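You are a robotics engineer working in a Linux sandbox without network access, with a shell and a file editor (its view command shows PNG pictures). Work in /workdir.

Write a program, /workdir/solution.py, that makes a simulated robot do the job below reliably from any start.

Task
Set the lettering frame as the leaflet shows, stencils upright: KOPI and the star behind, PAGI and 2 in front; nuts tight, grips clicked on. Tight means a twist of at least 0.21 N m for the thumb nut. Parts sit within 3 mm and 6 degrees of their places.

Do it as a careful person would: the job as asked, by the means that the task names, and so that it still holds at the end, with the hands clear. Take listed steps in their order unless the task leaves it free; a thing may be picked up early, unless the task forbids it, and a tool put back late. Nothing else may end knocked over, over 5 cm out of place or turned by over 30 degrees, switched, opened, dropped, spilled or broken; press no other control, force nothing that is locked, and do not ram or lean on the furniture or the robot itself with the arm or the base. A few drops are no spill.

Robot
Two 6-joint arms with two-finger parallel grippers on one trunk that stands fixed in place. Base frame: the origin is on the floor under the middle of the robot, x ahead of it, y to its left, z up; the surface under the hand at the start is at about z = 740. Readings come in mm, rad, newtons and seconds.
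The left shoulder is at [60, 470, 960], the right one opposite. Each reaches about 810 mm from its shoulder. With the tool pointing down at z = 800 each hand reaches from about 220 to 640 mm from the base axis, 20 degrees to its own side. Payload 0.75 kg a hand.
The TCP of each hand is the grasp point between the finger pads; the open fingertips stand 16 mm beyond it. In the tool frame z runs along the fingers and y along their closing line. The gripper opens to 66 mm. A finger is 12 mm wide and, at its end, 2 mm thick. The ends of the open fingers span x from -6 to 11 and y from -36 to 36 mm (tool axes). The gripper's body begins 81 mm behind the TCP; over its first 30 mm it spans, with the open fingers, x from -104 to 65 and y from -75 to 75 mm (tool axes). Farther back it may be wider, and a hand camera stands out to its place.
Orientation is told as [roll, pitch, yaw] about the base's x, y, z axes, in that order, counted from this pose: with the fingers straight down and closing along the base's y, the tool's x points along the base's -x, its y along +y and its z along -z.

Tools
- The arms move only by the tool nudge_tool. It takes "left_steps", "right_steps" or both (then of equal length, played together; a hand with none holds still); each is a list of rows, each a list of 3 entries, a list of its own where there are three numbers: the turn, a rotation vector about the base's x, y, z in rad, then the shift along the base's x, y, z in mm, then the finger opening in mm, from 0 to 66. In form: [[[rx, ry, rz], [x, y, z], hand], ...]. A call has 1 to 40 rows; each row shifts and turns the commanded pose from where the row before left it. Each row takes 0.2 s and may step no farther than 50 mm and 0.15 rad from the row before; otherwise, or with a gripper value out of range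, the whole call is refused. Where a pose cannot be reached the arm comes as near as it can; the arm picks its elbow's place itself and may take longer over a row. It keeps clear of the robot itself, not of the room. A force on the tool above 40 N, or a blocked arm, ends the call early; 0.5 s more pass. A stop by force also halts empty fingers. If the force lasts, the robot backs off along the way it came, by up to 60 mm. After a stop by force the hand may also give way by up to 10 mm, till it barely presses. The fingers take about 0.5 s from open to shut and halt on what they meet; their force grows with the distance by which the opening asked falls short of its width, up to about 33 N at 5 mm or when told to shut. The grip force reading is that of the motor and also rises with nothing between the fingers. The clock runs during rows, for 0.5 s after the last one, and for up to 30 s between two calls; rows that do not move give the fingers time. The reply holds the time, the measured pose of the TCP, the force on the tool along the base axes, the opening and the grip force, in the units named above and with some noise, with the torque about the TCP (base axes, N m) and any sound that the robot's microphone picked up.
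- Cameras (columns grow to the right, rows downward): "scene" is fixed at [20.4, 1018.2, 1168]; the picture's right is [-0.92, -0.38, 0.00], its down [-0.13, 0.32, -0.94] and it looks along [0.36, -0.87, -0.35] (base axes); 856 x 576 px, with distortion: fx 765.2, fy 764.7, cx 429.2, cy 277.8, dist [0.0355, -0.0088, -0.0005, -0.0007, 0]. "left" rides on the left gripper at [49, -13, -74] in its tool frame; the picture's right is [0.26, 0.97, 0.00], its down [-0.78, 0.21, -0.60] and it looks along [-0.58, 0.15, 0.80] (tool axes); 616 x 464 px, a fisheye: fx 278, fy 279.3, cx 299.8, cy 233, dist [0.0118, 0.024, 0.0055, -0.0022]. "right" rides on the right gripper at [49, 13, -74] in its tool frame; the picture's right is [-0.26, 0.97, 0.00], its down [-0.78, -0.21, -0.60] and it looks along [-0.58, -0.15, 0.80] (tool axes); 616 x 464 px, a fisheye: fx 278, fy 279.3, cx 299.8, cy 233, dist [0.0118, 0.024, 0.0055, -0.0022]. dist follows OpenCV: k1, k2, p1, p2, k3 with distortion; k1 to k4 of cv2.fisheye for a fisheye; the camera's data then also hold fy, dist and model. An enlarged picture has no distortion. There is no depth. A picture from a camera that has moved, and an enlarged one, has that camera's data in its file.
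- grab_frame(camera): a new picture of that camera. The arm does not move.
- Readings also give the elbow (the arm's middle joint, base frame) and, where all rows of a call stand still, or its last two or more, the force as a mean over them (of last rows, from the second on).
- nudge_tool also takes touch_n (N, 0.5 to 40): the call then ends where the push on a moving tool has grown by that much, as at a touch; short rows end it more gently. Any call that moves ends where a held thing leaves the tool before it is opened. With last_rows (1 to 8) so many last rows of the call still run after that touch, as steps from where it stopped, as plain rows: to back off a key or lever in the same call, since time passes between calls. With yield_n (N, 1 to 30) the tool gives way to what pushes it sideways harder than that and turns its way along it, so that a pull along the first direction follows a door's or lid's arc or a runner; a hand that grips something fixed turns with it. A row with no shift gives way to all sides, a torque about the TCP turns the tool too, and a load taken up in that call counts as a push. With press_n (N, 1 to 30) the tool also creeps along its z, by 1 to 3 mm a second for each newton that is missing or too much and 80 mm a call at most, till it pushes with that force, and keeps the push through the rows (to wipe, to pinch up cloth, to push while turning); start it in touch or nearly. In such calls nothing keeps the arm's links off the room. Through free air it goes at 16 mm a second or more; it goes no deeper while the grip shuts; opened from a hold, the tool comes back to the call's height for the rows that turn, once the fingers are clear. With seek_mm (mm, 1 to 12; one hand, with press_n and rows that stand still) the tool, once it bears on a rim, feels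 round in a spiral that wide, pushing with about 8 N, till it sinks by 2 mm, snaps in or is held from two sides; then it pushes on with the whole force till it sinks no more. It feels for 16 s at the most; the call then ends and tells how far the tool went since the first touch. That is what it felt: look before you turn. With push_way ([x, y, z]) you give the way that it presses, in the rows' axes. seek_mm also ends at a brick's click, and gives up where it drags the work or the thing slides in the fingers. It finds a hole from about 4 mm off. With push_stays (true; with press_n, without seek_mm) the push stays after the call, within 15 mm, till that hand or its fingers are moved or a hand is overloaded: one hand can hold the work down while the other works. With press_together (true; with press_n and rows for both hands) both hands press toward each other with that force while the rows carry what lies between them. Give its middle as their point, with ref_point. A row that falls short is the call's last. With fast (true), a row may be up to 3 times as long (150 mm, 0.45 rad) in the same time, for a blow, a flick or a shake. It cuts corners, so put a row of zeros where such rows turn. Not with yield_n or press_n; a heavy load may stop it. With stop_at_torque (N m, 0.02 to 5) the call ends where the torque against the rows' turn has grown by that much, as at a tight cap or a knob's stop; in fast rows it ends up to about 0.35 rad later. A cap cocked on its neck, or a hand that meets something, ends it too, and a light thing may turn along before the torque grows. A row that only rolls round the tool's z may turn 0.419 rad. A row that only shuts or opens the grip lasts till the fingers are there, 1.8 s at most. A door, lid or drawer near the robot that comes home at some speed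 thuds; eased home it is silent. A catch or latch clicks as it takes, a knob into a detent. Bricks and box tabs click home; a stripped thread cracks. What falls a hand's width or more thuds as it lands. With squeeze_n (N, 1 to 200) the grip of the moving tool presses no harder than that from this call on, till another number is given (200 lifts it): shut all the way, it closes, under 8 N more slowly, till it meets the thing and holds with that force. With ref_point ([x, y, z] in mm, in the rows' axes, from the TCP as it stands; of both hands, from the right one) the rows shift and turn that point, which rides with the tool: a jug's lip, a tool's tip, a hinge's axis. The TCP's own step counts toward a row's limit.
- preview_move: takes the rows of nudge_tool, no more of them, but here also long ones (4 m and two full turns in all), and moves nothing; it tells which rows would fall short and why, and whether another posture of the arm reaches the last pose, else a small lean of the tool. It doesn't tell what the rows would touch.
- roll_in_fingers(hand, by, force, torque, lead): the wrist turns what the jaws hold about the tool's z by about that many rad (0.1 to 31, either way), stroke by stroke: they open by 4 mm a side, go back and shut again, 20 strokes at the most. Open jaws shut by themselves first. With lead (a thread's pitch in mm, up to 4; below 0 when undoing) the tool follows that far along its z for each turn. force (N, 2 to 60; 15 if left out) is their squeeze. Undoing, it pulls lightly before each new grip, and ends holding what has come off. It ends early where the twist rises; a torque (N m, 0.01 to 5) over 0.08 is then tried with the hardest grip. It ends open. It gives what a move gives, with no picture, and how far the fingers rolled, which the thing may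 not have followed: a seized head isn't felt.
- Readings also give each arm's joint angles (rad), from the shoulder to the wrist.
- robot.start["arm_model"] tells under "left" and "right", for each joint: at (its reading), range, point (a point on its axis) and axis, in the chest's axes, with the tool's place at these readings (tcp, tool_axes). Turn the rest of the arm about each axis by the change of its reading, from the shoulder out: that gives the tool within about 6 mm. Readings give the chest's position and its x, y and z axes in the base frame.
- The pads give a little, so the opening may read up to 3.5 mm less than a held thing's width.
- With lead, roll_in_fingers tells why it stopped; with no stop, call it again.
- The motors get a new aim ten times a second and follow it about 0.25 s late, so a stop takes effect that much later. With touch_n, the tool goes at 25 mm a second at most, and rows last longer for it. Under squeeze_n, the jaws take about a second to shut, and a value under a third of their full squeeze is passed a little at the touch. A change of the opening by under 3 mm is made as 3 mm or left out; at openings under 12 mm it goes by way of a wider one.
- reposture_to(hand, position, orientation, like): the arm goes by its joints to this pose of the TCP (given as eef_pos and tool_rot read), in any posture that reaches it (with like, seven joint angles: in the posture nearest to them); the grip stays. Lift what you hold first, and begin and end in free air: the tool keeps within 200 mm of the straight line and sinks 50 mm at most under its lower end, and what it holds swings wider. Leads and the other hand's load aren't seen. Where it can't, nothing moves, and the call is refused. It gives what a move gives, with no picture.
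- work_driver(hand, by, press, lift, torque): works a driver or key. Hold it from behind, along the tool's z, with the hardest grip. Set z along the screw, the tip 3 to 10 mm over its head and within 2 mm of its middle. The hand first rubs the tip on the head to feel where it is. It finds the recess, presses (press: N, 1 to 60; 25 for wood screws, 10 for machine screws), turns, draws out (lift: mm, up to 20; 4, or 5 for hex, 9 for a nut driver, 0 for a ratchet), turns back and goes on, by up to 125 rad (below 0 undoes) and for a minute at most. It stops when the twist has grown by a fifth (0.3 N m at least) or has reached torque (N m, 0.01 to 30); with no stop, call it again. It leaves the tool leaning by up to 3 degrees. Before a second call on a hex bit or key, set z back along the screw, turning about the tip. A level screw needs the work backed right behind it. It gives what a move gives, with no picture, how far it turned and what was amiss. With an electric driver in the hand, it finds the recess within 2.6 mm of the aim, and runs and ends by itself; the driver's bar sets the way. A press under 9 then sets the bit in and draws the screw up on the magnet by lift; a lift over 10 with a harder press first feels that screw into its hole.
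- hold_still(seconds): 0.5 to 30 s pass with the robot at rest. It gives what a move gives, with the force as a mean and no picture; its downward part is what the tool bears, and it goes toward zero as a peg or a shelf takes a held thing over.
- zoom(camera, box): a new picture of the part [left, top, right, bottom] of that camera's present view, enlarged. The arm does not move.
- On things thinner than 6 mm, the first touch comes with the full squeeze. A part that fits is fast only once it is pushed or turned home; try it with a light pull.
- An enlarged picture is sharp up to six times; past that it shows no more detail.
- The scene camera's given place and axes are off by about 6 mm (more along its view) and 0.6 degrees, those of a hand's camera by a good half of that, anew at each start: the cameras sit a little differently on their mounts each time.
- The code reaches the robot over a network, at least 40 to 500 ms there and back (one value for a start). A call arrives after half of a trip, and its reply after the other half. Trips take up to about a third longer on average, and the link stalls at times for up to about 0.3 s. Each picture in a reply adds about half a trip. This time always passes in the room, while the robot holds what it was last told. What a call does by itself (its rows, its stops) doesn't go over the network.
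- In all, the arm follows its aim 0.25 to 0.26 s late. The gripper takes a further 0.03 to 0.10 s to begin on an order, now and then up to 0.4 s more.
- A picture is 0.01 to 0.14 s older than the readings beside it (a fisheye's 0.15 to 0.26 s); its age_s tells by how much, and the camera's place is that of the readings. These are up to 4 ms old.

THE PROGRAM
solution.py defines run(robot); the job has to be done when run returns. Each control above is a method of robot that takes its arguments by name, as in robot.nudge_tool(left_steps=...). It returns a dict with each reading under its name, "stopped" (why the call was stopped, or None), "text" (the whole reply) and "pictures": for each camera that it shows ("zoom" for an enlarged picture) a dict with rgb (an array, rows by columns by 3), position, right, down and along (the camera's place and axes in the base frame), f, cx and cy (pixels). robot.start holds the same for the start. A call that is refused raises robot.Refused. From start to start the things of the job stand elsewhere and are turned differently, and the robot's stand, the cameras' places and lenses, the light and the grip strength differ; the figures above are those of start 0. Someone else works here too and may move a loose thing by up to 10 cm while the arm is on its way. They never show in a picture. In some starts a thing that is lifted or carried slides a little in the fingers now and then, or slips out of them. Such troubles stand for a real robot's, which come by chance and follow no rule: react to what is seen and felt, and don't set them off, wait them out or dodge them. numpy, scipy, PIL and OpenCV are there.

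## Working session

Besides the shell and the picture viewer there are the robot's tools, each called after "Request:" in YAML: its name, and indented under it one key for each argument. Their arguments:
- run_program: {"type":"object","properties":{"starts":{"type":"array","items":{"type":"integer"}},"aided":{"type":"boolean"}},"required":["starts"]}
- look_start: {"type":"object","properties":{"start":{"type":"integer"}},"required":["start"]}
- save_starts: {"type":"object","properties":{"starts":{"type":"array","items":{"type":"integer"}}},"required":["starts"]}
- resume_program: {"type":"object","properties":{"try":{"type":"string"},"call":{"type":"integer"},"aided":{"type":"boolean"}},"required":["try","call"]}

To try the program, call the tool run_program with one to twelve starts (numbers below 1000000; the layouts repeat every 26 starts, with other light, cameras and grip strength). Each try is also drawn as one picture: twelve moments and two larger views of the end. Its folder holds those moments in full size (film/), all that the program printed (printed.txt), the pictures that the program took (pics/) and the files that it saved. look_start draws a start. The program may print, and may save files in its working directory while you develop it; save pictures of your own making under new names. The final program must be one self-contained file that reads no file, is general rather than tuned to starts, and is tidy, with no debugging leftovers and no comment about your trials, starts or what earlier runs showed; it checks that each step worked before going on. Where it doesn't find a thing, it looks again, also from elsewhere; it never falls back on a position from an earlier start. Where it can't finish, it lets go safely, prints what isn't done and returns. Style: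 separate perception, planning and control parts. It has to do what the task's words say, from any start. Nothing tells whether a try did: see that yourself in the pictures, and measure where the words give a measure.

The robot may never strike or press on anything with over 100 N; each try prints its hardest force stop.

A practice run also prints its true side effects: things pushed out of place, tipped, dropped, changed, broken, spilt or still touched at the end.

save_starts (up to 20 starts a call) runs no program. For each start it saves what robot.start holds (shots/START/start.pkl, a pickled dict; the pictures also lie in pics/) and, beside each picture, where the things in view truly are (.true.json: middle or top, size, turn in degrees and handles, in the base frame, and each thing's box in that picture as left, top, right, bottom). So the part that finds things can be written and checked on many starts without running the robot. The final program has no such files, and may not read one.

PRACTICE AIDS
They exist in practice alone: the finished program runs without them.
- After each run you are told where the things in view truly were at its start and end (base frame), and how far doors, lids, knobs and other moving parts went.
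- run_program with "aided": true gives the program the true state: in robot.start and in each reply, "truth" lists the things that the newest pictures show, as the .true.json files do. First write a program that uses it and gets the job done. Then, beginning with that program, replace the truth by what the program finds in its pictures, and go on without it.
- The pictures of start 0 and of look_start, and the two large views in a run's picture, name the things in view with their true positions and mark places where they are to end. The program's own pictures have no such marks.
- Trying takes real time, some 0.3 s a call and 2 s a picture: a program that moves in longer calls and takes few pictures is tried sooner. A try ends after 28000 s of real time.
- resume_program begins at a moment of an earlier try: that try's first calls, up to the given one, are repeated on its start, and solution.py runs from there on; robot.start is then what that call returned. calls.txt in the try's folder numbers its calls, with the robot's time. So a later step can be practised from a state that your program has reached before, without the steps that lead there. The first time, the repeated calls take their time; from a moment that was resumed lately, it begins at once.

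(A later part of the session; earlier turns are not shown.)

Request:
run_program:
  starts: [130,131,132,133,134,135,137,139,142,148,149,151]

```text
start 130: the program ran to its end; ended at 2611 s after 1608 calls; force stops 1, the hardest at 51 N; side effects: none; picture: runs/052_start130/film.png
truly, at the start (base frame, mm): letter k stencil middle [513.0, -162.0, 760.0], turned -90.0 degrees; letter o stencil middle [347.0, -234.0, 760.0], turned -90.0 degrees; letter p stencil middle [596.0, -90.0, 760.0], turned -90.0 degrees; letter i stencil middle [430.0, -162.0, 760.0], turned -90.0 degrees; star stencil middle [596.0, -234.0, 760.0], turned -90.0 degrees; letter p stencil middle [347.0, -90.0, 760.0], turned -90.0 degrees; letter a stencil middle [430.0, -234.0, 760.0], turned -90.0 degrees; letter g stencil middle [596.0, -162.0, 760.0], turned -90.0 degrees; letter i stencil middle [513.0, -90.0, 760.0], turned -90.0 degrees; number two stencil middle [347.0, -162.0, 760.0], turned -90.0 degrees; clamp plate middle [471.0, 485.0, 765.0], turned 0.0 degrees; thumb nut middle [292.0, 61.0, 750.0], turned -146.0 degrees; thumb nut middle [290.0, 230.0, 754.0], turned 89.0 degrees; thumb nut middle [376.0, 261.0, 760.0], turned -26.0 degrees; thumb nut middle [362.0, 16.0, 760.0], turned -115.0 degrees; lifting grip middle [337.0, 339.0, 765.0], turned -30.0 degrees
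truly, at the end (base frame, mm): letter k stencil middle [532.0, 249.0, 766.0], turned -89.0 degrees; letter o stencil middle [532.0, 205.0, 766.0], turned -89.0 degrees; letter p stencil middle [454.0, 248.0, 766.0], turned -89.0 degrees; letter i stencil middle [533.0, 116.0, 766.0], turned -90.0 degrees; star stencil middle [533.0, 71.0, 766.0], turned -89.0 degrees; letter p stencil middle [532.0, 160.0, 766.0], turned -89.0 degrees; letter a stencil middle [455.0, 204.0, 766.0], turned -89.0 degrees; letter g stencil middle [455.0, 159.0, 766.0], turned -89.0 degrees; letter i stencil middle [455.0, 115.0, 766.0], turned -89.0 degrees; number two stencil middle [456.0, 71.0, 766.0], turned -89.0 degrees; clamp plate middle [495.0, 159.0, 779.0], turned 90.0 degrees; thumb nut middle [561.0, 28.0, 792.0], turned -14.0 degrees; thumb nut middle [429.0, 27.0, 792.0], turned 91.0 degrees; thumb nut middle [427.0, 291.0, 792.0], turned 23.0 degrees; thumb nut middle [559.0, 292.0, 792.0], turned 177.0 degrees; lifting grip middle [492.0, 331.0, 782.0], turned 53.0 degrees
OK troubles 3 bugs 0 MB 271

start 131: the program ran to its end; ended at 2204 s after 1426 calls; force stops 0; side effects: none; picture: runs/052_start131/film.png
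truly, at the start (base frame, mm): letter k stencil middle [513.0, -162.0, 760.0], turned -90.0 degrees; letter o stencil middle [347.0, -234.0, 760.0], turned -90.0 degrees; letter p stencil middle [596.0, -90.0, 760.0], turned -90.0 degrees; letter i stencil middle [430.0, -162.0, 760.0], turned -90.0 degrees; star stencil middle [596.0, -234.0, 760.0], turned -90.0 degrees; letter p stencil middle [347.0, -90.0, 760.0], turned -90.0 degrees; letter a stencil middle [430.0, -234.0, 760.0], turned -90.0 degrees; letter g stencil middle [596.0, -162.0, 760.0], turned -90.0 degrees; letter i stencil middle [513.0, -77.0, 760.0], turned -44.0 degrees; number two stencil middle [332.0, -159.0, 760.0], turned 139.0 degrees; clamp plate middle [471.0, 485.0, 765.0], turned 0.0 degrees; thumb nut middle [320.0, 300.0, 760.0], turned 149.0 degrees; thumb nut middle [353.0, 167.0, 760.0], turned 69.0 degrees; thumb nut middle [289.0, 139.0, 754.0], turned -90.0 degrees; thumb nut middle [295.0, 46.0, 752.0], turned 101.0 degrees; lifting grip middle [376.0, 324.0, 765.0], turned -23.0 degrees
truly, at the end (base frame, mm): letter p stencil middle [462.0, 244.0, 766.0], turned -91.0 degrees; letter i stencil middle [459.0, 112.0, 766.0], turned -91.0 degrees; star stencil middle [536.0, 66.0, 766.0], turned -91.0 degrees; letter a stencil middle [461.0, 200.0, 766.0], turned -91.0 degrees; letter g stencil middle [459.0, 156.0, 766.0], turned -91.0 degrees; number two stencil middle [458.0, 67.0, 766.0], turned -91.0 degrees; clamp plate middle [499.0, 155.0, 779.0], turned -91.0 degrees; thumb nut middle [562.0, 22.0, 792.0], turned -19.0 degrees; thumb nut middle [435.0, 288.0, 792.0], turned -1.0 degrees; thumb nut middle [430.0, 24.0, 792.0], turned 108.0 degrees; lifting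 grip middle [495.0, -17.0, 782.0], turned 126.0 degrees; red t-shirt middle [510.0, -537.0, 766.0], its own corners (two of the hem, then the upper outer ends) [[502.0, -555.0, 741.0], [561.0, -521.0, 741.0], [597.0, -499.0, 745.0], [437.0, -603.0, 741.0]], the middle of its top edge [625.0, -537.0, 741.0], 24% lying open; number seven stencil middle [514.0, -234.0, 760.0], turned -90.0 degrees; lettering board middle [472.0, 160.0, 750.0], turned -90.0 degrees; lettering frame middle [499.0, 155.0, 774.0], turned -91.0 degrees; letter r stencil middle [431.0, -90.0, 760.0], turned -90.0 degrees
OK troubles 2 bugs 0 MB 267

start 132: the program ran to its end; ended at 2074 s after 1127 calls; force stops 0; side effects: none; picture: runs/052_start132/film.png
truly, at the start (base frame, mm): letter k stencil middle [463.0, -162.0, 760.0], turned -90.0 degrees; letter o stencil middle [297.0, -234.0, 760.0], turned -90.0 degrees; letter p stencil middle [546.0, -90.0, 760.0], turned -90.0 degrees; letter i stencil middle [380.0, -162.0, 760.0], turned -90.0 degrees; star stencil middle [546.0, -234.0, 760.0], turned -90.0 degrees; letter p stencil middle [297.0, -90.0, 760.0], turned -90.0 degrees; letter a stencil middle [380.0, -234.0, 760.0], turned -90.0 degrees; letter g stencil middle [546.0, -162.0, 760.0], turned -90.0 degrees; letter i stencil middle [463.0, -90.0, 760.0], turned -90.0 degrees; number two stencil middle [297.0, -162.0, 760.0], turned -90.0 degrees; clamp plate middle [421.0, 485.0, 765.0], turned 0.0 degrees; thumb nut middle [321.0, 196.0, 760.0], turned 5.0 degrees; thumb nut middle [312.0, 319.0, 760.0], turned 1.0 degrees; thumb nut middle [302.0, 99.0, 760.0], turned -73.0 degrees; thumb nut middle [284.0, 41.0, 760.0], turned 136.0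 degrees; lifting grip middle [225.0, 391.0, 753.0], turned 166.0 degrees
truly, at the end (base frame, mm): letter k stencil middle [489.0, 243.0, 766.0], turned -91.0 degrees; letter o stencil middle [488.0, 199.0, 766.0], turned -91.0 degrees; letter p stencil middle [411.0, 245.0, 766.0], turned -91.0 degrees; letter i stencil middle [408.0, 111.0, 766.0], turned -91.0 degrees; star stencil middle [485.0, 65.0, 766.0], turned -91.0 degrees; letter p stencil middle [488.0, 154.0, 766.0], turned -91.0 degrees; letter a stencil middle [411.0, 201.0, 766.0], turned -91.0 degrees; letter g stencil middle [409.0, 156.0, 766.0], turned -91.0 degrees; letter i stencil middle [487.0, 110.0, 766.0], turned -91.0 degrees; number two stencil middle [408.0, 67.0, 766.0], turned -91.0 degrees; clamp plate middle [449.0, 155.0, 779.0], turned 89.0 degrees; thumb nut middle [512.0, 22.0, 792.0], turned -112.0 degrees; thumb nut middle [385.0, 288.0, 792.0], turned 2.0 degrees; thumb nut middle [517.0, 286.0, 792.0], turned 6.0 degrees; thumb nut middle [380.0, 24.0, 792.0], turned 162.0 degrees; lifting grip middle [445.0, -17.0, 782.0], turned -101.0 degrees
OK troubles 3 bugs 0 MB 273

start 133: the program ran to its end; ended at 2112 s after 1176 calls; force stops 1, the hardest at 42 N; side effects: none; picture: runs/052_start133/film.png
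truly, at the start (base frame, mm): letter k stencil middle [523.0, -104.0, 760.0], turned -57.0 degrees; letter o stencil middle [347.0, -184.0, 760.0], turned -90.0 degrees; letter p stencil middle [596.0, -40.0, 760.0], turned -90.0 degrees; letter i stencil middle [430.0, -112.0, 760.0], turned -90.0 degrees; star stencil middle [596.0, -184.0, 760.0], turned -90.0 degrees; letter p stencil middle [347.0, -40.0, 760.0], turned -90.0 degrees; letter a stencil middle [430.0, -184.0, 760.0], turned -90.0 degrees; letter g stencil middle [596.0, -112.0, 760.0], turned -90.0 degrees; letter i stencil middle [513.0, -40.0, 760.0], turned -90.0 degrees; number two stencil middle [337.0, -106.0, 760.0], turned 20.0 degrees; clamp plate middle [471.0, 535.0, 765.0], turned 0.0 degrees; thumb nut middle [356.0, 386.0, 760.0], turned 1.0 degrees; thumb nut middle [356.0, 120.0, 760.0], turned -64.0 degrees; thumb nut middle [288.0, 261.0, 754.0], turned 92.0 degrees; thumb nut middle [358.0, 300.0, 760.0], turned 110.0 degrees; lifting grip middle [266.0, 405.0, 753.0], turned -173.0 degrees
truly, at the end (base frame, mm): letter k stencil middle [536.0, 292.0, 766.0], turned -90.0 degrees; letter o stencil middle [536.0, 247.0, 766.0], turned -90.0 degrees; letter p stencil middle [458.0, 291.0, 766.0], turned -90.0 degrees; letter i stencil middle [536.0, 158.0, 766.0], turned -90.0 degrees; letter p stencil middle [536.0, 203.0, 766.0], turned -90.0 degrees; letter a stencil middle [458.0, 247.0, 766.0], turned -90.0 degrees; letter g stencil middle [459.0, 202.0, 766.0], turned -90.0 degrees; letter i stencil middle [458.0, 158.0, 766.0], turned -90.0 degrees; clamp plate middle [497.0, 202.0, 779.0], turned 90.0 degrees; thumb nut middle [432.0, 70.0, 792.0], turned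 -25.0 degrees; thumb nut middle [563.0, 334.0, 792.0], turned -28.0 degrees; thumb nut middle [431.0, 334.0, 792.0], turned 178.0 degrees; lifting grip middle [497.0, 374.0, 782.0], turned 98.0 degrees; lifting grip middle [498.0, 30.0, 782.0], turned -171.0 degrees; red t-shirt middle [510.0, -487.0, 766.0], its own corners (two of the hem, then the upper outer ends) [[502.0, -505.0, 741.0], [561.0, -471.0, 741.0], [597.0, -449.0, 745.0], [437.0, -553.0, 741.0]], the middle of its top edge [625.0, -486.0, 741.0], 24% lying open; lettering board middle [472.0, 210.0, 750.0], turned -90.0 degrees
OK troubles 3 bugs 0 MB 255

start 134: the program ran to its end; ended at 1302 s after 765 calls; force stops 0; side effects: none; picture: runs/052_start134/film.png
truly, at the start (base frame, mm): letter k stencil middle [613.0, -262.0, 760.0], turned -90.0 degrees; letter o stencil middle [447.0, -334.0, 760.0], turned -90.0 degrees; letter p stencil middle [696.0, -190.0, 760.0], turned -90.0 degrees; letter i stencil middle [530.0, -262.0, 760.0], turned -90.0 degrees; star stencil middle [701.0, -324.0, 760.0], turned -173.0 degrees; letter p stencil middle [447.0, -190.0, 760.0], turned -90.0 degrees; letter a stencil middle [530.0, -334.0, 760.0], turned -90.0 degrees; letter g stencil middle [696.0, -262.0, 760.0], turned -90.0 degrees; letter i stencil middle [613.0, -190.0, 760.0], turned -90.0 degrees; number two stencil middle [447.0, -262.0, 760.0], turned -90.0 degrees; clamp plate middle [571.0, 385.0, 765.0], turned 0.0 degrees; thumb nut middle [395.0, 159.0, 751.0], turned 111.0 degrees; thumb nut middle [458.0, 252.0, 760.0], turned -100.0 degrees; thumb nut middle [439.0, 100.0, 760.0], turned -29.0 degrees; thumb nut middle [436.0, -53.0, 760.0],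 turned 84.0 degrees; lifting grip middle [477.0, 151.0, 765.0], turned -2.0 degrees
truly, at the end (base frame, mm): letter k stencil middle [543.0, 142.0, 766.0], turned -93.0 degrees; letter o stencil middle [541.0, 97.0, 766.0], turned -93.0 degrees; letter p stencil middle [466.0, 147.0, 766.0], turned -93.0 degrees; letter i stencil middle [458.0, 12.0, 766.0], turned -93.0 degrees; star stencil middle [533.0, -36.0, 766.0], turned -92.0 degrees; letter p stencil middle [538.0, 52.0, 766.0], turned -94.0 degrees; letter a stencil middle [463.0, 101.0, 766.0], turned -93.0 degrees; letter g stencil middle [460.0, 57.0, 766.0], turned -94.0 degrees; letter i stencil middle [535.0, 9.0, 766.0], turned -93.0 degrees; number two stencil middle [455.0, -31.0, 766.0], turned -93.0 degrees; clamp plate middle [500.0, 56.0, 779.0], turned -93.0 degrees; thumb nut middle [391.0, 160.0, 751.0], turned 111.0 degrees; thumb nut middle [505.0, 357.0, 766.0], turned -15.0 degrees; thumb nut middle [442.0, 191.0, 792.0], turned 133.0 degrees; lifting grip middle [666.0, 259.0, 772.0], turned 134.0 degrees; lifting grip middle [387.0, 0.0, 760.0], turned 176.0 degrees
FAILED Trouble('the hand was stopped on its way') ['the clamp plate']
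troubles 15 bugs 0 MB 414

start 135: the program ran to its end; ended at 2618 s after 1598 calls; force stops 0; side effects: none; picture: runs/052_start135/film.png
truly, at the start (base frame, mm): letter k stencil middle [613.0, -212.0, 760.0], turned -90.0 degrees; letter o stencil middle [451.0, -299.0, 760.0], turned -115.0 degrees; letter p stencil middle [696.0, -140.0, 760.0], turned -90.0 degrees; letter i stencil middle [530.0, -212.0, 760.0], turned -90.0 degrees; star stencil middle [696.0, -284.0, 760.0], turned -90.0 degrees; letter p stencil middle [447.0, -140.0, 760.0], turned -90.0 degrees; letter a stencil middle [530.0, -284.0, 760.0], turned -90.0 degrees; letter g stencil middle [696.0, -212.0, 760.0], turned -90.0 degrees; letter i stencil middle [613.0, -140.0, 760.0], turned -90.0 degrees; number two stencil middle [447.0, -212.0, 760.0], turned -90.0 degrees; clamp plate middle [571.0, 435.0, 765.0], turned 0.0 degrees; thumb nut middle [453.0, 210.0, 760.0], turned -90.0 degrees; thumb nut middle [468.0, 128.0, 760.0], turned 38.0 degrees; thumb nut middle [440.0, 14.0, 760.0], turned -66.0 degrees; thumb nut middle [407.0, 144.0, 760.0], turned -83.0 degrees; lifting grip middle [434.0, 264.0, 765.0], turned -61.0 degrees
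truly, at the end (base frame, mm): letter k stencil middle [614.0, 180.0, 766.0], turned -91.0 degrees; letter o stencil middle [612.0, 136.0, 766.0], turned -92.0 degrees; letter p stencil middle [536.0, 183.0, 766.0], turned -92.0 degrees; letter i stencil middle [609.0, 46.0, 766.0], turned -92.0 degrees; star stencil middle [607.0, 3.0, 766.0], turned -92.0 degrees; letter p stencil middle [610.0, 91.0, 766.0], turned -92.0 degrees; letter a stencil middle [535.0, 138.0, 766.0], turned -92.0 degrees; letter g stencil middle [534.0, 94.0, 766.0], turned -92.0 degrees; letter i stencil middle [532.0, 49.0, 766.0], turned -92.0 degrees; number two stencil middle [530.0, 4.0, 766.0], turned -92.0 degrees; clamp plate middle [573.0, 93.0, 779.0], turned 88.0 degrees; thumb nut middle [642.0, 222.0, 792.0], turned -58.0 degrees; thumb nut middle [510.0, 226.0, 792.0], turned -124.0 degrees; thumb nut middle [634.0, -42.0, 792.0], turned 31.0 degrees; thumb nut middle [502.0, -38.0, 792.0], turned 142.0 degrees; lifting grip middle [578.0, 264.0, 782.0], turned -170.0 degrees
OK troubles 0 bugs 0 MB 442

start 137: the program ran to its end; ended at 2387 s after 1513 calls; force stops 0; side effects: none; picture: runs/052_start137/film.png
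truly, at the start (base frame, mm): letter k stencil middle [563.0, -212.0, 760.0], turned -90.0 degrees; letter o stencil middle [397.0, -284.0, 760.0], turned -90.0 degrees; letter p stencil middle [646.0, -140.0, 760.0], turned -90.0 degrees; letter i stencil middle [474.0, -228.0, 760.0], turned 90.0 degrees; star stencil middle [658.0, -302.0, 760.0], turned -167.0 degrees; letter p stencil middle [397.0, -140.0, 760.0], turned -90.0 degrees; letter a stencil middle [480.0, -284.0, 760.0], turned -90.0 degrees; letter g stencil middle [646.0, -212.0, 760.0], turned -90.0 degrees; letter i stencil middle [563.0, -140.0, 760.0], turned -90.0 degrees; number two stencil middle [397.0, -212.0, 760.0], turned -90.0 degrees; clamp plate middle [521.0, 435.0, 765.0], turned 0.0 degrees; thumb nut middle [418.0, 242.0, 760.0], turned 95.0 degrees; thumb nut middle [344.0, 65.0, 751.0], turned 17.0 degrees; thumb nut middle [421.0, 105.0, 760.0], turned 39.0 degrees; thumb nut middle [381.0, 161.0, 760.0], turned -49.0 degrees; lifting grip middle [323.0, 223.0, 760.0], turned -154.0 degrees
truly, at the end (base frame, mm): letter k stencil middle [570.0, 186.0, 766.0], turned -92.0 degrees; letter o stencil middle [569.0, 142.0, 766.0], turned -92.0 degrees; letter p stencil middle [493.0, 188.0, 766.0], turned -92.0 degrees; letter i stencil middle [566.0, 53.0, 766.0], turned 88.0 degrees; star stencil middle [564.0, 9.0, 766.0], turned -92.0 degrees; letter p stencil middle [568.0, 97.0, 766.0], turned -91.0 degrees; letter a stencil middle [491.0, 143.0, 766.0], turned -92.0 degrees; letter g stencil middle [490.0, 99.0, 766.0], turned -92.0 degrees; letter i stencil middle [489.0, 55.0, 766.0], turned -92.0 degrees; number two stencil middle [487.0, 10.0, 766.0],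 turned -92.0 degrees; clamp plate middle [529.0, 98.0, 779.0], turned 88.0 degrees; thumb nut middle [458.0, -32.0, 792.0], turned -131.0 degrees; thumb nut middle [467.0, 232.0, 792.0], turned 18.0 degrees; thumb nut middle [590.0, -36.0, 792.0], turned -6.0 degrees; thumb nut middle [598.0, 228.0, 792.0], turned 125.0 degrees; lifting grip middle [523.0, -74.0, 782.0], turned -159.0 degrees
OK troubles 2 bugs 0 MB 256

start 139: the program ran to its end; ended at 2038 s after 953 calls; force stops 0; side effects: none; picture: runs/052_start139/film.png
truly, at the start (base frame, mm): letter k stencil middle [513.0, -262.0, 760.0], turned -90.0 degrees; letter o stencil middle [347.0, -334.0, 760.0], turned -90.0 degrees; letter p stencil middle [596.0, -190.0, 760.0], turned -90.0 degrees; letter i stencil middle [430.0, -262.0, 760.0], turned -90.0 degrees; star stencil middle [596.0, -334.0, 760.0], turned -90.0 degrees; letter p stencil middle [333.0, -180.0, 760.0], turned -134.0 degrees; letter a stencil middle [430.0, -334.0, 760.0], turned -90.0 degrees; letter g stencil middle [582.0, -268.0, 760.0], turned 16.0 degrees; letter i stencil middle [498.0, -200.0, 760.0], turned 174.0 degrees; number two stencil middle [347.0, -262.0, 760.0], turned -90.0 degrees; clamp plate middle [471.0, 385.0, 765.0], turned 0.0 degrees; thumb nut middle [290.0, -37.0, 754.0], turned 89.0 degrees; thumb nut middle [360.0, 103.0, 760.0], turned 121.0 degrees; thumb nut middle [353.0, 28.0, 760.0], turned -90.0 degrees; thumb nut middle [332.0, 157.0, 760.0], turned -146.0 degrees; lifting grip middle [346.0, 260.0, 765.0], turned -87.0 degrees
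truly, at the end (base frame, mm): letter k stencil middle [525.0, 143.0, 766.0], turned -91.0 degrees; letter o stencil middle [525.0, 98.0, 766.0], turned -91.0 degrees; letter p stencil middle [447.0, 144.0, 766.0], turned -91.0 degrees; letter i stencil middle [524.0, 10.0, 766.0], turned -91.0 degrees; star stencil middle [523.0, -35.0, 766.0], turned -90.0 degrees; letter p stencil middle [524.0, 54.0, 766.0], turned -91.0 degrees; letter a stencil middle [447.0, 99.0, 766.0], turned -91.0 degrees; letter g stencil middle [446.0, 54.0, 766.0], turned -90.0 degrees; letter i stencil middle [446.0, 10.0, 766.0], turned 89.0 degrees; number two stencil middle [445.0, -35.0, 766.0], turned -91.0 degrees; clamp plate middle [487.0, 55.0, 779.0], turned 89.0 degrees; thumb nut middle [553.0, 185.0, 792.0], turned 48.0 degrees; thumb nut middle [349.0, 101.0, 760.0], turned 143.0 degrees; thumb nut middle [421.0, 187.0, 792.0], turned 93.0 degrees; thumb nut middle [550.0, -79.0, 792.0], turned 92.0 degrees; lifting grip middle [351.0, 260.0, 765.0], turned -22.0 degrees
FAILED Trouble('the part is not where it was') ['the clamp plate']
troubles 15 bugs 0 MB 287

start 142: the program ran to its end; ended at 2272 s after 1426 calls; force stops 0; side effects: none; picture: runs/052_start142/film.png
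truly, at the start (base frame, mm): letter k stencil middle [563.0, -212.0, 760.0], turned -90.0 degrees; letter o stencil middle [411.0, -298.0, 760.0], turned -16.0 degrees; letter p stencil middle [646.0, -140.0, 760.0], turned -90.0 degrees; letter i stencil middle [480.0, -212.0, 760.0], turned -90.0 degrees; star stencil middle [646.0, -284.0, 760.0], turned -90.0 degrees; letter p stencil middle [397.0, -140.0, 760.0], turned -90.0 degrees; letter a stencil middle [480.0, -284.0, 760.0], turned -90.0 degrees; letter g stencil middle [646.0, -212.0, 760.0], turned -90.0 degrees; letter i stencil middle [563.0, -140.0, 760.0], turned -90.0 degrees; number two stencil middle [397.0, -212.0, 760.0], turned -90.0 degrees; clamp plate middle [521.0, 435.0, 765.0], turned 0.0 degrees; thumb nut middle [343.0, 124.0, 751.0], turned 149.0 degrees; thumb nut middle [429.0, -71.0, 760.0], turned -86.0 degrees; thumb nut middle [403.0, 78.0, 760.0], turned -90.0 degrees; thumb nut middle [345.0, 46.0, 751.0], turned 112.0 degrees; lifting grip middle [376.0, 234.0, 765.0], turned -76.0 degrees
truly, at the end (base frame, mm): letter k stencil middle [578.0, 185.0, 766.0], turned -93.0 degrees; letter o stencil middle [577.0, 141.0, 766.0], turned -93.0 degrees; letter p stencil middle [500.0, 190.0, 766.0], turned -92.0 degrees; letter i stencil middle [572.0, 53.0, 766.0], turned -93.0 degrees; star stencil middle [570.0, 8.0, 766.0], turned -93.0 degrees; letter p stencil middle [574.0, 97.0, 766.0], turned -93.0 degrees; letter a stencil middle [499.0, 145.0, 766.0], turned -92.0 degrees; letter g stencil middle [497.0, 101.0, 766.0], turned -93.0 degrees; letter i stencil middle [495.0, 56.0, 766.0], turned -92.0 degrees; number two stencil middle [493.0, 11.0, 766.0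], turned -93.0 degrees; clamp plate middle [536.0, 99.0, 779.0], turned 87.0 degrees; thumb nut middle [475.0, 233.0, 792.0], turned -173.0 degrees; thumb nut middle [596.0, -36.0, 792.0], turned 173.0 degrees; thumb nut middle [607.0, 227.0, 792.0], turned 28.0 degrees; thumb nut middle [464.0, -31.0, 792.0], turned -123.0 degrees; lifting grip middle [543.0, 270.0, 782.0], turned 33.0 degrees
OK troubles 1 bugs 0 MB 252

start 148: the program ran to its end; ended at 2473 s after 1489 calls; force stops 0; side effects: none; picture: runs/052_start148/film.png
truly, at the start (base frame, mm): letter k stencil middle [513.0, -162.0, 760.0], turned -90.0 degrees; letter o stencil middle [347.0, -234.0, 760.0], turned -90.0 degrees; letter p stencil middle [596.0, -90.0, 760.0], turned -90.0 degrees; letter i stencil middle [430.0, -162.0, 760.0], turned -90.0 degrees; star stencil middle [603.0, -248.0, 760.0], turned -90.0 degrees; letter p stencil middle [347.0, -90.0, 760.0], turned -90.0 degrees; letter a stencil middle [418.0, -252.0, 760.0], turned 56.0 degrees; letter g stencil middle [596.0, -162.0, 760.0], turned -90.0 degrees; letter i stencil middle [513.0, -90.0, 760.0], turned -90.0 degrees; number two stencil middle [347.0, -162.0, 760.0], turned -90.0 degrees; clamp plate middle [471.0, 485.0, 765.0], turned 0.0 degrees; thumb nut middle [345.0, 268.0, 760.0], turned 135.0 degrees; thumb nut middle [310.0, 141.0, 760.0], turned -62.0 degrees; thumb nut middle [293.0, 11.0, 751.0], turned 14.0 degrees; thumb nut middle [290.0, 215.0, 754.0], turned 84.0 degrees; lifting grip middle [353.0, 328.0, 772.0], turned -90.0 degrees
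truly, at the end (base frame, mm): letter k stencil middle [534.0, 242.0, 766.0], turned -90.0 degrees; letter o stencil middle [534.0, 198.0, 766.0], turned -90.0 degrees; letter p stencil middle [457.0, 243.0, 766.0], turned -91.0 degrees; letter i stencil middle [534.0, 109.0, 766.0], turned -90.0 degrees; star stencil middle [533.0, 64.0, 766.0], turned -90.0 degrees; letter p stencil middle [533.0, 153.0, 766.0], turned -90.0 degrees; letter a stencil middle [457.0, 198.0, 766.0], turned -90.0 degrees; letter g stencil middle [456.0, 154.0, 766.0], turned -90.0 degrees; letter i stencil middle [455.0, 110.0, 766.0], turned -90.0 degrees; number two stencil middle [455.0, 65.0, 766.0], turned -90.0 degrees; clamp plate middle [495.0, 154.0, 779.0], turned 90.0 degrees; thumb nut middle [430.0, 286.0, 792.0], turned 60.0 degrees; thumb nut middle [560.0, 21.0, 792.0], turned 25.0 degrees; thumb nut middle [562.0, 285.0, 792.0], turned 78.0 degrees; thumb nut middle [428.0, 22.0, 792.0], turned -131.0 degrees; lifting grip middle [496.0, 325.0, 782.0], turned -111.0 degrees
OK troubles 1 bugs 0 MB 270

start 149: the program ran to its end; ended at 1970 s after 1197 calls; force stops 0; side effects: none; picture: runs/052_start149/film.png
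truly, at the start (base frame, mm): letter k stencil middle [513.0, -262.0, 760.0], turned -90.0 degrees; letter o stencil middle [347.0, -334.0, 760.0], turned -90.0 degrees; letter p stencil middle [596.0, -190.0, 760.0], turned -90.0 degrees; letter i stencil middle [425.0, -279.0, 760.0], turned -90.0 degrees; star stencil middle [596.0, -334.0, 760.0], turned -90.0 degrees; letter p stencil middle [347.0, -190.0, 760.0], turned -90.0 degrees; letter a stencil middle [430.0, -334.0, 760.0], turned -90.0 degrees; letter g stencil middle [596.0, -262.0, 760.0], turned -90.0 degrees; letter i stencil middle [513.0, -190.0, 760.0], turned -90.0 degrees; number two stencil middle [347.0, -262.0, 760.0], turned -90.0 degrees; clamp plate middle [471.0, 385.0, 765.0], turned 0.0 degrees; thumb nut middle [382.0, 196.0, 760.0], turned 93.0 degrees; thumb nut middle [307.0, 180.0, 760.0], turned 162.0 degrees; thumb nut middle [296.0, -101.0, 753.0], turned -136.0 degrees; thumb nut middle [369.0, 15.0, 760.0], turned 84.0 degrees; lifting grip middle [311.0, 266.0, 765.0], turned -87.0 degrees
truly, at the end (base frame, mm): letter k stencil middle [527.0, 145.0, 766.0], turned -92.0 degrees; letter o stencil middle [526.0, 100.0, 766.0], turned -91.0 degrees; letter p stencil middle [450.0, 146.0, 766.0], turned -92.0 degrees; letter i stencil middle [524.0, 11.0, 766.0], turned -91.0 degrees; star stencil middle [523.0, -33.0, 766.0], turned -91.0 degrees; letter p stencil middle [525.0, 56.0, 766.0], turned -92.0 degrees; letter a stencil middle [448.0, 102.0, 766.0], turned -91.0 degrees; letter g stencil middle [447.0, 57.0, 766.0], turned -92.0 degrees; letter i stencil middle [446.0, 13.0, 766.0], turned -91.0 degrees; number two stencil middle [445.0, -31.0, 766.0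], turned -91.0 degrees; clamp plate middle [487.0, 57.0, 779.0], turned 88.0 degrees; thumb nut middle [556.0, 187.0, 792.0], turned -153.0 degrees; thumb nut middle [417.0, -74.0, 792.0], turned -122.0 degrees; thumb nut middle [549.0, -77.0, 792.0], turned 82.0 degrees; thumb nut middle [424.0, 190.0, 792.0], turned 92.0 degrees; lifting grip middle [491.0, 228.0, 782.0], turned 35.0 degrees
OK troubles 0 bugs 0 MB 262

start 151: the program ran to its end; ended at 2555 s after 1460 calls; force stops 0; side effects: none; picture: runs/052_start151/film.png
truly, at the start (base frame, mm): letter k stencil middle [513.0, -162.0, 760.0], turned -90.0 degrees; letter o stencil middle [347.0, -234.0, 760.0], turned -90.0 degrees; letter p stencil middle [596.0, -90.0, 760.0], turned -90.0 degrees; letter i stencil middle [430.0, -162.0, 760.0], turned -90.0 degrees; star stencil middle [596.0, -234.0, 760.0], turned -90.0 degrees; letter p stencil middle [347.0, -90.0, 760.0], turned -90.0 degrees; letter a stencil middle [430.0, -234.0, 760.0], turned -90.0 degrees; letter g stencil middle [596.0, -162.0, 760.0], turned -90.0 degrees; letter i stencil middle [513.0, -90.0, 760.0], turned -90.0 degrees; number two stencil middle [347.0, -162.0, 760.0], turned -90.0 degrees; clamp plate middle [471.0, 485.0, 765.0], turned 0.0 degrees; thumb nut middle [291.0, 39.0, 748.0], turned 69.0 degrees; thumb nut middle [330.0, -35.0, 760.0], turned 156.0 degrees; thumb nut middle [289.0, 104.0, 754.0], turned -94.0 degrees; thumb nut middle [307.0, 152.0, 760.0], turned -2.0 degrees; lifting grip middle [349.0, 113.0, 765.0], turned 178.0 degrees
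truly, at the end (base frame, mm): letter k stencil middle [539.0, 242.0, 766.0], turned -92.0 degrees; letter o stencil middle [538.0, 198.0, 766.0], turned -92.0 degrees; letter p stencil middle [461.0, 244.0, 766.0], turned -92.0 degrees; letter i stencil middle [535.0, 109.0, 766.0], turned -92.0 degrees; star stencil middle [534.0, 65.0, 766.0], turned -92.0 degrees; letter p stencil middle [536.0, 154.0, 766.0], turned -92.0 degrees; letter a stencil middle [460.0, 199.0, 766.0], turned -92.0 degrees; letter g stencil middle [458.0, 156.0, 766.0], turned -92.0 degrees; letter i stencil middle [458.0, 111.0, 766.0], turned -92.0 degrees; number two stencil middle [457.0, 67.0, 766.0], turned -92.0 degrees; clamp plate middle [498.0, 154.0, 779.0], turned 88.0 degrees; thumb nut middle [435.0, 288.0, 792.0], turned 59.0 degrees; thumb nut middle [567.0, 284.0, 792.0], turned 84.0 degrees; thumb nut middle [428.0, 24.0, 792.0], turned 7.0 degrees; thumb nut middle [560.0, 20.0, 792.0], turned 72.0 degrees; lifting grip middle [502.0, 326.0, 782.0], turned 172.0 degrees
OK troubles 0 bugs 0 MB 274
```

```bash
cd /workdir; for s in 130 131 132 133 134 137 139 142 148; do echo == $s; grep -n 'TROUBLE\|stopped:\|thud' runs/052_start$s/said.txt | cut -c1-170; done
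```

```text
== 130
232:TROUBLE set_plate the plate does not go over the studs t 646.5
264:TROUBLE set_nut the hand was stopped t 761.0
265:  stopped: stopped in row 5 (right hand): the force on the tool passed its limit at 51 N (the readings are from after the stop); the commanded pose is now the measure
266:TROUBLE set_nut the hand was stopped on its way t 762.8
== 131
129:TROUBLE set_stencil the stencil has not sunk into its pocket t 384.6
202:TROUBLE set_plate the plate has not sunk onto the stencils t 537.6
== 132
70:TROUBLE set_stencil the stencil has not sunk into its pocket t 221.3
135:TROUBLE set_stencil the stencil has not sunk into its pocket t 385.0
155:TROUBLE set_stencil the stencil has not sunk into its pocket t 441.3
== 133
36:TROUBLE set_stencil the stencil has not sunk into its pocket t 143.4
302:TROUBLE set_nut the part is not where it was t 1326.1
308:  stopped: stopped in row 1 (left hand): the force on the tool passed its limit at 42 N (the readings are from after the stop); the commanded pose is now the measured
309:TROUBLE set_nut the hand was stopped t 1348.7
== 134
318:TROUBLE set_nut the part is not where it was t 995.9
357:TROUBLE set_nut the hand was stopped on its way t 1281.6
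359:TROUBLE set_nut the hand was stopped on its way t 1283.0
361:TROUBLE set_nut the hand was stopped on its way t 1284.1
363:TROUBLE set_nut the hand was stopped on its way t 1285.2
365:TROUBLE set_nut the hand was stopped on its way t 1286.3
367:TROUBLE set_nut the hand was stopped on its way t 1287.4
369:TROUBLE set_nut the hand was stopped on its way t 1288.5
400:TROUBLE slide_frame the hand was stopped on its way t 1289.6
402:TROUBLE slide_frame the hand was stopped on its way t 1290.7
404:TROUBLE slide_frame the hand was stopped on its way t 1291.8
406:TROUBLE slide_frame the hand was stopped on its way t 1292.9
408:TROUBLE slide_frame the hand was stopped on its way t 1294.1
410:TROUBLE slide_frame the hand was stopped on its way t 1295.3
413:TROUBLE slide_frame the hand was stopped on its way t 1296.3
== 137
209:TROUBLE set_stencil the stencil has not sunk into its pocket t 649.9
341:TROUBLE set_nut the nut does not go over its stud t 1169.5
== 139
73:TROUBLE set_stencil the stencil has not sunk into its pocket t 271.6
131:TROUBLE set_stencil the part is not where it was t 435.3
172:TROUBLE set_stencil the stencil has not sunk into its pocket t 557.9
339:TROUBLE set_nut the part is not where it was t 1531.2
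342:TROUBLE set_nut no grip reaches t 1550.2
343:TROUBLE set_nut no grip reaches t 1561.2
351:TROUBLE set_nut the part is not where it was t 1651.7
353:TROUBLE set_nut no grip reaches t 1663.4
369:TROUBLE set_nut no grip reaches t 1720.8
370:TROUBLE set_nut no grip reaches t 1728.0
371:TROUBLE set_nut no grip reaches t 1734.1
379:TROUBLE set_nut the part is not where it was t 1813.8
383:TROUBLE set_nut the part is not where it was t 1841.4
388:TROUBLE set_nut the part is not where it was t 1870.5
396:TROUBLE set_nut the part is not where it was t 2002.3
== 142
339:TROUBLE set_nut the nut does not go over its stud t 1125.7
== 148
79:TROUBLE set_stencil the stencil has not sunk into its pocket t 249.8
```

```bash
cd /workdir && cat src/i_work3.py
```

```text
# =====================================================================================
# Control: nuts and grips
# =====================================================================================

TIGHT, TWIST = 0.21, 0.32            # N m: the twist that is asked of a nut, and the twist that it is given


class Stud:
    """A stud of the frame, and what is known of the nut on it."""

    def __init__(self, x, y):
        self.x, self.y = x, y
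        self.clear()

    def clear(self):
        self.nut, self.engaged, self.twist = None, False, 0.0
        self.height, self.yaw = NUT_START, 0.0
        self.felt = np.zeros(3)      # where the hand feels the stud, from where the camera sees it
        self.unseen = 0              # strokes since the camera last saw the nut
        self.free_runs = []          # the fingers' opening and the twist's reading while the nut ran freely

    @property
    def tight(self):
        return self.twist > TIGHT + 0.03

    def place(self, height=None):
        return flat_pose(self.x, self.y, self.height if height is None else height, self.yaw)

    def wind(self, angle):
        self.yaw -= angle
        self.height -= LEAD * angle / (2 * np.pi)


class Fitter(Handler):
    """Puts parts over the frame's studs and pins, turns them and presses them home."""

    def __init__(self, robot):
        super().__init__(robot)
        self.pull = 0            # how far toward the robot the frame is to stand during the work

    @property
    def workplace(self):
        return self.origin @ pose((-self.pull, 0, 0))

    @staticmethod
    def give(arm, force):
        """About how far the hand has to aim below what it touches to press with this force."""
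        return force * (norm((arm.tool[:3, 3] - arm.chain.shoulder)[:2]) / 600) ** 2

    def sight_post(self, arm, rims, place):
        """Looks closely at the part in the hand and at the stud or pin that is to take it.

        Returns the tool's pose at which the part's bore meets the post's tip, and the way in which the camera saw that.
        """
        def foot():
            return apply(self.scene.frame.T, (*place[:2, 3], 0))

        def meeting():
            part = self.on_frame(place)
            return moved(part @ arm.grip, foot() + top - apply(part, Z * arm.load.shape.corners[:, 2].min()))

        top, mount = Z * rims[0][1], self.calibration.mount(arm.side)
        self.travel(arm, sighting_pose(self.reach(arm), moved(meeting(), 20 * Z), mount, arm.load.shape, arm.grip, foot() + top))
        view = self.picture(arm)
        if view.contrary:
            raise Trouble("the frame is not where it was")
        held = apply(arm.tool @ inverse(arm.grip), 1.1 * arm.load.shape.corners)
        close = self.close_up(arm, view, np.r_[held, foot() + top + 10 * np.array([X, Y, -X, -Y])])
        before=arm.grip #DEV
        arm.grip, merit = self.sight.fit_grip(close, arm.load, arm.grip)
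        d=gap(inverse(arm.grip),inverse(before));say('  grip',round(merit,2),d[:3],d[3:]/DEG,'view',len(VLOG)-1,view.placed,round(view.share,2),view.count) #DEV
        if merit < 0.3:
            raise Trouble("the part does not sit in the fingers as it was taken")
        shift = self.sight.fit_post(close, rims, foot())
        shift = np.zeros(3) if shift is None else shift + gap(arm.tool, view.T @ inverse(view.mount))[:3]
        return moved(meeting(), shift), unit(foot() + top - view.at)

    def feel_for_stud(self, arm, stud):
        """Taps the nut in the hand on a stud till its bore drops over the tip; returns the tool's pose there.

        The first tap lands beside the bore and tells the tip's height. Each miss makes its surroundings less likely.
        """
        level, ray = self.sight_post(arm, STUD_RIMS, stud.place())
        mouth = apply(inverse(arm.grip), Z * NUT.corners[:, 2].min())
        tip, grid = apply(level, mouth), level_grid((-5, 5), (-5, 5), 0, 0.25)
        aim, drift, tops = 5.5 * unit(level[:3, 1] * (1, 1, 0)), np.zeros(3), []
        for _ in range(12):
            self.steady(arm, moved(level, aim - drift + 9 * Z), 0.6, 4.0)
            over = apply(arm.tool, mouth) - tip
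            self.move(arm, [moved(level, aim - drift - (4 + self.give(arm, 5)) * Z)], speed=5, free=False)
            landed = apply(arm.tool, mouth) - tip
            say('  tap',aim[:2],over,landed,arm.force) #DEV
            if tops and landed[2] < np.median(tops) - 2.2:
                return moved(level, landed)
            if not tops:
                likely = np.exp(-0.5 * ((grid - ray * np.clip(landed[2], -2, 2) / ray[2])[..., :2] ** 2).sum(-1) / 1.2 ** 2)
                likely += 0.02
            likely *= 1 - 0.9 * ramp(np.linalg.norm((grid - landed)[..., :2], axis=-1), 1.8, 0.8)
            tops.append(landed[2])
            drift += ((landed - over) * (1, 1, 0) - drift) / (len(tops) + 0.5)
            aim = grid[np.unravel_index(ndimage.gaussian_filter(likely, 4).argmax(), likely.shape)]
        raise Trouble("the nut does not go over its stud")

    def start_nut(self, arm, stud):
        """Sets the nut in the hand on the stud's tip and turns it into the thread."""
        tool = self.feel_for_stud(arm, stud)
        middle = (tool @ inverse(arm.grip))[:3, 3]
        arm.follow([swung(tool, middle, -Z * angle) for angle in np.linspace(0, FLAT, 6)], speed=25, free=False, push=3.5)
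        say('  nut turned',gap(arm.tool@inverse(arm.grip),pose(middle))[:3],arm.force,'felt',middle - self.on_frame(stud.place(NUT_START))[:3, 3]) #DEV
        stud.nut = arm.load
        self.book(arm, stud, FLAT)
        self.release(arm)

    def check_nut(self, stud):
        """Looks whether the nut is about as far down as its turns tell; False if it is not seen on its stud."""
        for distance in (120, 165):
            views = self.inspect(stud.place(), distance)
            probes = [Body(NUT, self.on_frame(stud.place(height) @ flat_pose(0, 0, 0, yaw)))
                      for height in (stud.height, stud.height + 3.5, NUT_START) for yaw in (0, FLAT / 2)]
            with self.scene.without(stud.nut):
                merits = [refit(probe, views, self.scene, spread(2, (2 * DEG, 2 * DEG, 8 * DEG))) for probe in probes]
            miss = self.miss(probes[np.argmax(merits)], stud.place())
            say('  nut seen',np.array(merits)*100,miss*[1,1,1,57,57,57],'view',len(VLOG)-1,'slide',self.calibration.state[SLIDE]*[1,1,57]) #DEV
            if max(merits) > 0.5 and norm(miss[:2]) < 5:
                if miss[2] > 3.5 and not stud.tight:
                    stud.height = min(stud.height + miss[2], NUT_START)
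                    self.scene.fitted[stud.nut] = stud.place()
                stud.engaged |= stud.height < NUT_START - 3.5
                return True
        return False

    def swing_for(self, stud):
        with self.scene.without(stud.nut):
            swing = plan_swing(self.on_frame(stud.place(NUT_Z))[:3, 3], self.reaches, Room(self.scene))
        if swing is None:
            raise OutOfReach("no hand can turn the nut")
        say('swing',swing.side,round(swing.tilt/DEG),round(swing.span/DEG)) #DEV
        return self.arms[swing.side], swing

    def middle(self, stud):
        return self.on_frame(stud.place())[:3, 3] + stud.felt

    def arc(self, stud, swing, start, end):
        return [swing.tool(self.middle(stud), angle) for angle in np.linspace(start, end, int(abs(end - start) / 0.14) + 2)]

    def sight_nut(self, arm, stud):
        """Looks where a nut is, and how it is turned, from the open hand over it."""
        self.calibration.loosen_frame(2.5, 1.2 * DEG)
        before, view = self.middle(stud), self.picture(arm)
        if view.contrary:
            raise Trouble("the frame is not where it was")
        nut = self.on_frame(stud.place())
        probes = [Body(NUT, pose(nut[:3, 3] if view.placed else before, nut[:3, :3] @ turn(Z * yaw))) for yaw in (0, FLAT / 2)]
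        with self.scene.without(stud.nut):
            merits = [refit(probe, [view], self.scene, spread((4, 4, 0.7), np.array([1, 1, 10]) * DEG), starts=2)
                      for probe in probes]
        miss = gap(probes[np.argmax(merits)].T, nut)
        if max(merits) > 0.55:
            stud.felt = (miss + gap(arm.tool, view.T @ inverse(view.mount)))[:3] * (1, 1, 0)
            stud.yaw += wrap(miss[5], FLAT)
            stud.engaged |= stud.height < NUT_START - 3.5
        elif view.placed:
            stud.felt = np.zeros(3)
        stud.unseen = 0
        say('  sighted',np.array(merits)*100,miss*[1,1,1,57,57,57],'change',self.middle(stud)-before,'view',len(VLOG)-1,view.placed,'slide',self.calibration.state[SLIDE]*[1,1,57]) #DEV

    def open_on_nut(self, arm, stud, swing):
        """Brings the open fingers to a nut's flats near the start of the swing; returns how far into the swing that is."""
        def first():
            return wrap(swing.first - yaw_of(self.on_frame(stud.place())) - FLAT / 2 + 0.1, FLAT) + FLAT / 2 - 0.1

        def tool(rise=0):
            return swing.tool(self.middle(stud) + rise * Z, first())

        if norm(apply(arm.tool, PAD) - self.middle(stud)) > 14:
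            stud.felt = np.zeros(3)
            self.travel(arm, tool(20), NUT_OPENING)
            self.sight_nut(arm, stud)
            self.steady(arm, tool(16), 2.0, 5.0, 3 * DEG)
        else:
            self.move(arm, self.arc(stud, swing, wrap(swing.first - tool_angles(arm.tool)[0] - np.pi / 2) + np.pi / 2, first()))
            if stud.unseen >= 4:
                self.sight_nut(arm, stud)
        self.steady(arm, tool(), 1.2, 1.5, 1.5 * DEG)
        return first()

    def grasp_nut(self, arm, stud, swing):
        """Shuts the fingers on a nut's flats; if the strokes have worked the frame away, drags it back by the nut first."""
        for may_drag in (True, False):
            first = self.open_on_nut(arm, stud, swing)
            arm.fingers(0)
            if not 24 < arm.opening < 32:
                raise Trouble("the fingers did not close on the nut")
            start, way = arm.tool, ((self.workplace @ stud.place())[:3, 3] - self.middle(stud)) * (1, 1, 0)
            if not may_drag or stud.unseen or norm(way) < 12:
                stud.unseen += 1
                return first
            arm.drag(moved(start, way))
            self.put_frame(dragged(self.scene.frame.T, self.middle(stud), gap(arm.tool, start)[:3] * (1, 1, 0)))
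            stud.unseen = 4
            arm.fingers(NUT_OPENING)

    def turn_nut(self, arm, stud, swing, start, end, **options):
        """Turns the hand with the nut, bearing down so that the frame stays; returns the angle and why it stopped."""
        before = tool_angles(arm.tool)[0]
        stopped = arm.follow(self.arc(stud, swing, start, end), free=False, push=3, **options)
        if arm.opening < 20:
            raise Trouble("the nut has left the fingers")
        return wrap(before - tool_angles(arm.tool)[0] - np.pi / 2) + np.pi / 2, stopped

    def book(self, arm, stud, angle):
        """Notes the turn of a nut that lies flat in the fingers, and has gone about this far."""
        stud.wind(angle + wrap(yaw_of(self.on_frame(stud.place())) - tool_angles(arm.tool)[0] - angle, FLAT))
        self.scene.fitted[stud.nut] = stud.place()

    def run_down(self, stud, height):
        """Turns a nut down to this height, or till it bears; True if it is then about on the plate."""
        arm, swing = self.swing_for(stud)
        stopped = None
        while stud.height > height + 0.05 and not stopped:
            first = self.grasp_nut(arm, stud, swing)
            before, centre = arm.tool, self.middle(stud)
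            last = min(swing.span, first + (stud.height - height) / LEAD * 2 * np.pi)
            angle, stopped = self.turn_nut(arm, stud, swing, first, last, speed=30, stop_at_torque=0.3)
            self.book(arm, stud, angle)
            if not stopped:
                stud.free_runs.append((arm.opening, arm.moment[2]))
                stud.felt[:2] += np.clip(axis_shift(before, arm.tool, centre), -2, 2)
            say('  stroke %3.0f %3.0f w%.1f h%.2f'%(first/DEG,angle/DEG,arm.opening,stud.height),'miss',gap(arm.tool,self.arc(stud,swing,last,last)[0])[:3],'felt',stud.felt[:2],'F',arm.force,'Mz %.2f'%arm.moment[2],'t',self.link.readings['time']) #DEV
            arm.fingers(NUT_OPENING)
        self.move(arm, [moved(arm.tool, 25 * Z)])
        self.check_nut(stud)
        return stud.height < height + (3 if stopped else 0.3)

    def bear_on(self, arm, stud, swing):
        """One stroke in small steps, till the twist is there or the hold gives; returns the twist and if it gave."""
        width, idle = np.median(stud.free_runs or [(27, 0.08)], axis=0)
        angle, step, most, square = self.grasp_nut(arm, stud, swing), 4 * DEG, 0.0, False
        spot, gave = apply(arm.tool, PAD), False
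        stud.unseen += 3
        while angle < swing.span and most < TWIST and not gave:
            turned, stopped = self.turn_nut(arm, stud, swing, angle, angle + step, speed=15)
            angle += step
            twist = arm.moment[2] - np.clip(idle, 0.04, 0.1)
            if twist > TIGHT:
                twist = arm.resting_twist() - np.clip(idle, 0.04, 0.1)
            most = max(most, twist)
            if arm.opening < width + 0.6:
                self.book(arm, stud, turned * square)
                square = True
            gave = bool(stopped) or square and arm.opening > width + 0.8 or norm((apply(arm.tool, PAD) - spot)[:2]) > 7
            runs_free = twist < 0.12 and arm.opening < width + 0.3
            step = np.clip(runs_free * (swing.span - angle), 4 * DEG, 14 * DEG)
            say('   %3.0f h%.2f tw %.2f w%.1f'%(angle/DEG,stud.height,twist,arm.opening),apply(arm.tool,PAD)-spot,'gave'*int(gave)) #DEV
        arm.fingers(NUT_OPENING)
        return most, gave

    def tighten(self, stud):
        """Gives a nut its twist; returns how far it went."""
        arm, swing = self.swing_for(stud)
        top, best, slips = stud.height, 0.0, 0
        while best < TWIST and slips < 4 and stud.height > top - 1.5:
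            twist, gave = self.bear_on(arm, stud, swing)
            best, slips = max(best, twist), slips + (gave or twist > TIGHT)
            if gave and best < TWIST:
                self.move(arm, [moved(arm.tool, 25 * Z)])
                self.inspect(stud.place())
        angle, stud.twist = (top - stud.height) / LEAD * 2 * np.pi, best
        say('  TIGHTENED %.2f by %.0f slips %d'%(best,angle/DEG,slips),'t',self.link.readings['time']) #DEV
        if arm.tool[2, 3] < BOARD_Z + stud.height + 25:
            self.move(arm, [moved(arm.tool, 25 * Z)])
            self.check_nut(stud)
        return angle

    def put_on_pin(self, arm, seat):
        """Sets the grip in the hand over its pin and presses it as hard as the fingers hold.

        A miss may swivel it between the pads, so each try begins with a new look.
        """
        snaps = self.link.snaps
        for aside in (0 * X, 0 * X, 1.5 * X, -1.5 * X, 1.5 * Y, -1.5 * Y):
            level = moved(self.sight_post(arm, PIN_RIMS, seat)[0], aside)
            self.steady(arm, moved(level, 7 * Z), 0.6, 3.0)
            over=gap(arm.tool,level)[:3] #DEV
            stopped = arm.follow([moved(level, -3 * Z)], speed=4, free=False)
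            mid=gap(arm.tool,level)[:3] #DEV
            stopped = stopped or arm.follow([moved(level, -4.5 * Z)], free=False, push=4)
            say('  pin',aside[:2],over,mid,gap(arm.tool,level)[:3],arm.force) #DEV
            if self.link.snaps == snaps and not stopped and gap(arm.tool, level)[2] < -2:
                arm.press(self.on_frame(seat)[:3, 3], 22, (self.on_frame(seat) @ arm.grip)[2, 3] - 3)
            if self.link.snaps > snaps or gap(arm.tool, level)[2] < -5:
                self.release(arm)
                return
            self.move(arm, [moved(arm.tool, 15 * Z)], speed=8)
            self.calibration.loosen_frame()
        raise Trouble("the grip does not go over its pin")

    def push_home(self, knob, force):
        """Presses on the top of a grip with the shut fingers."""
        top = apply(knob.T, Z * KNOB.corners[:, 2].max())
        arm, tool = self.reach_for(poking_tools(top + 3 * Z), 0)
        arm.press(top, force, tool[2, 3] - 12)
        self.move(arm, [moved(tool, 25 * Z)])
```

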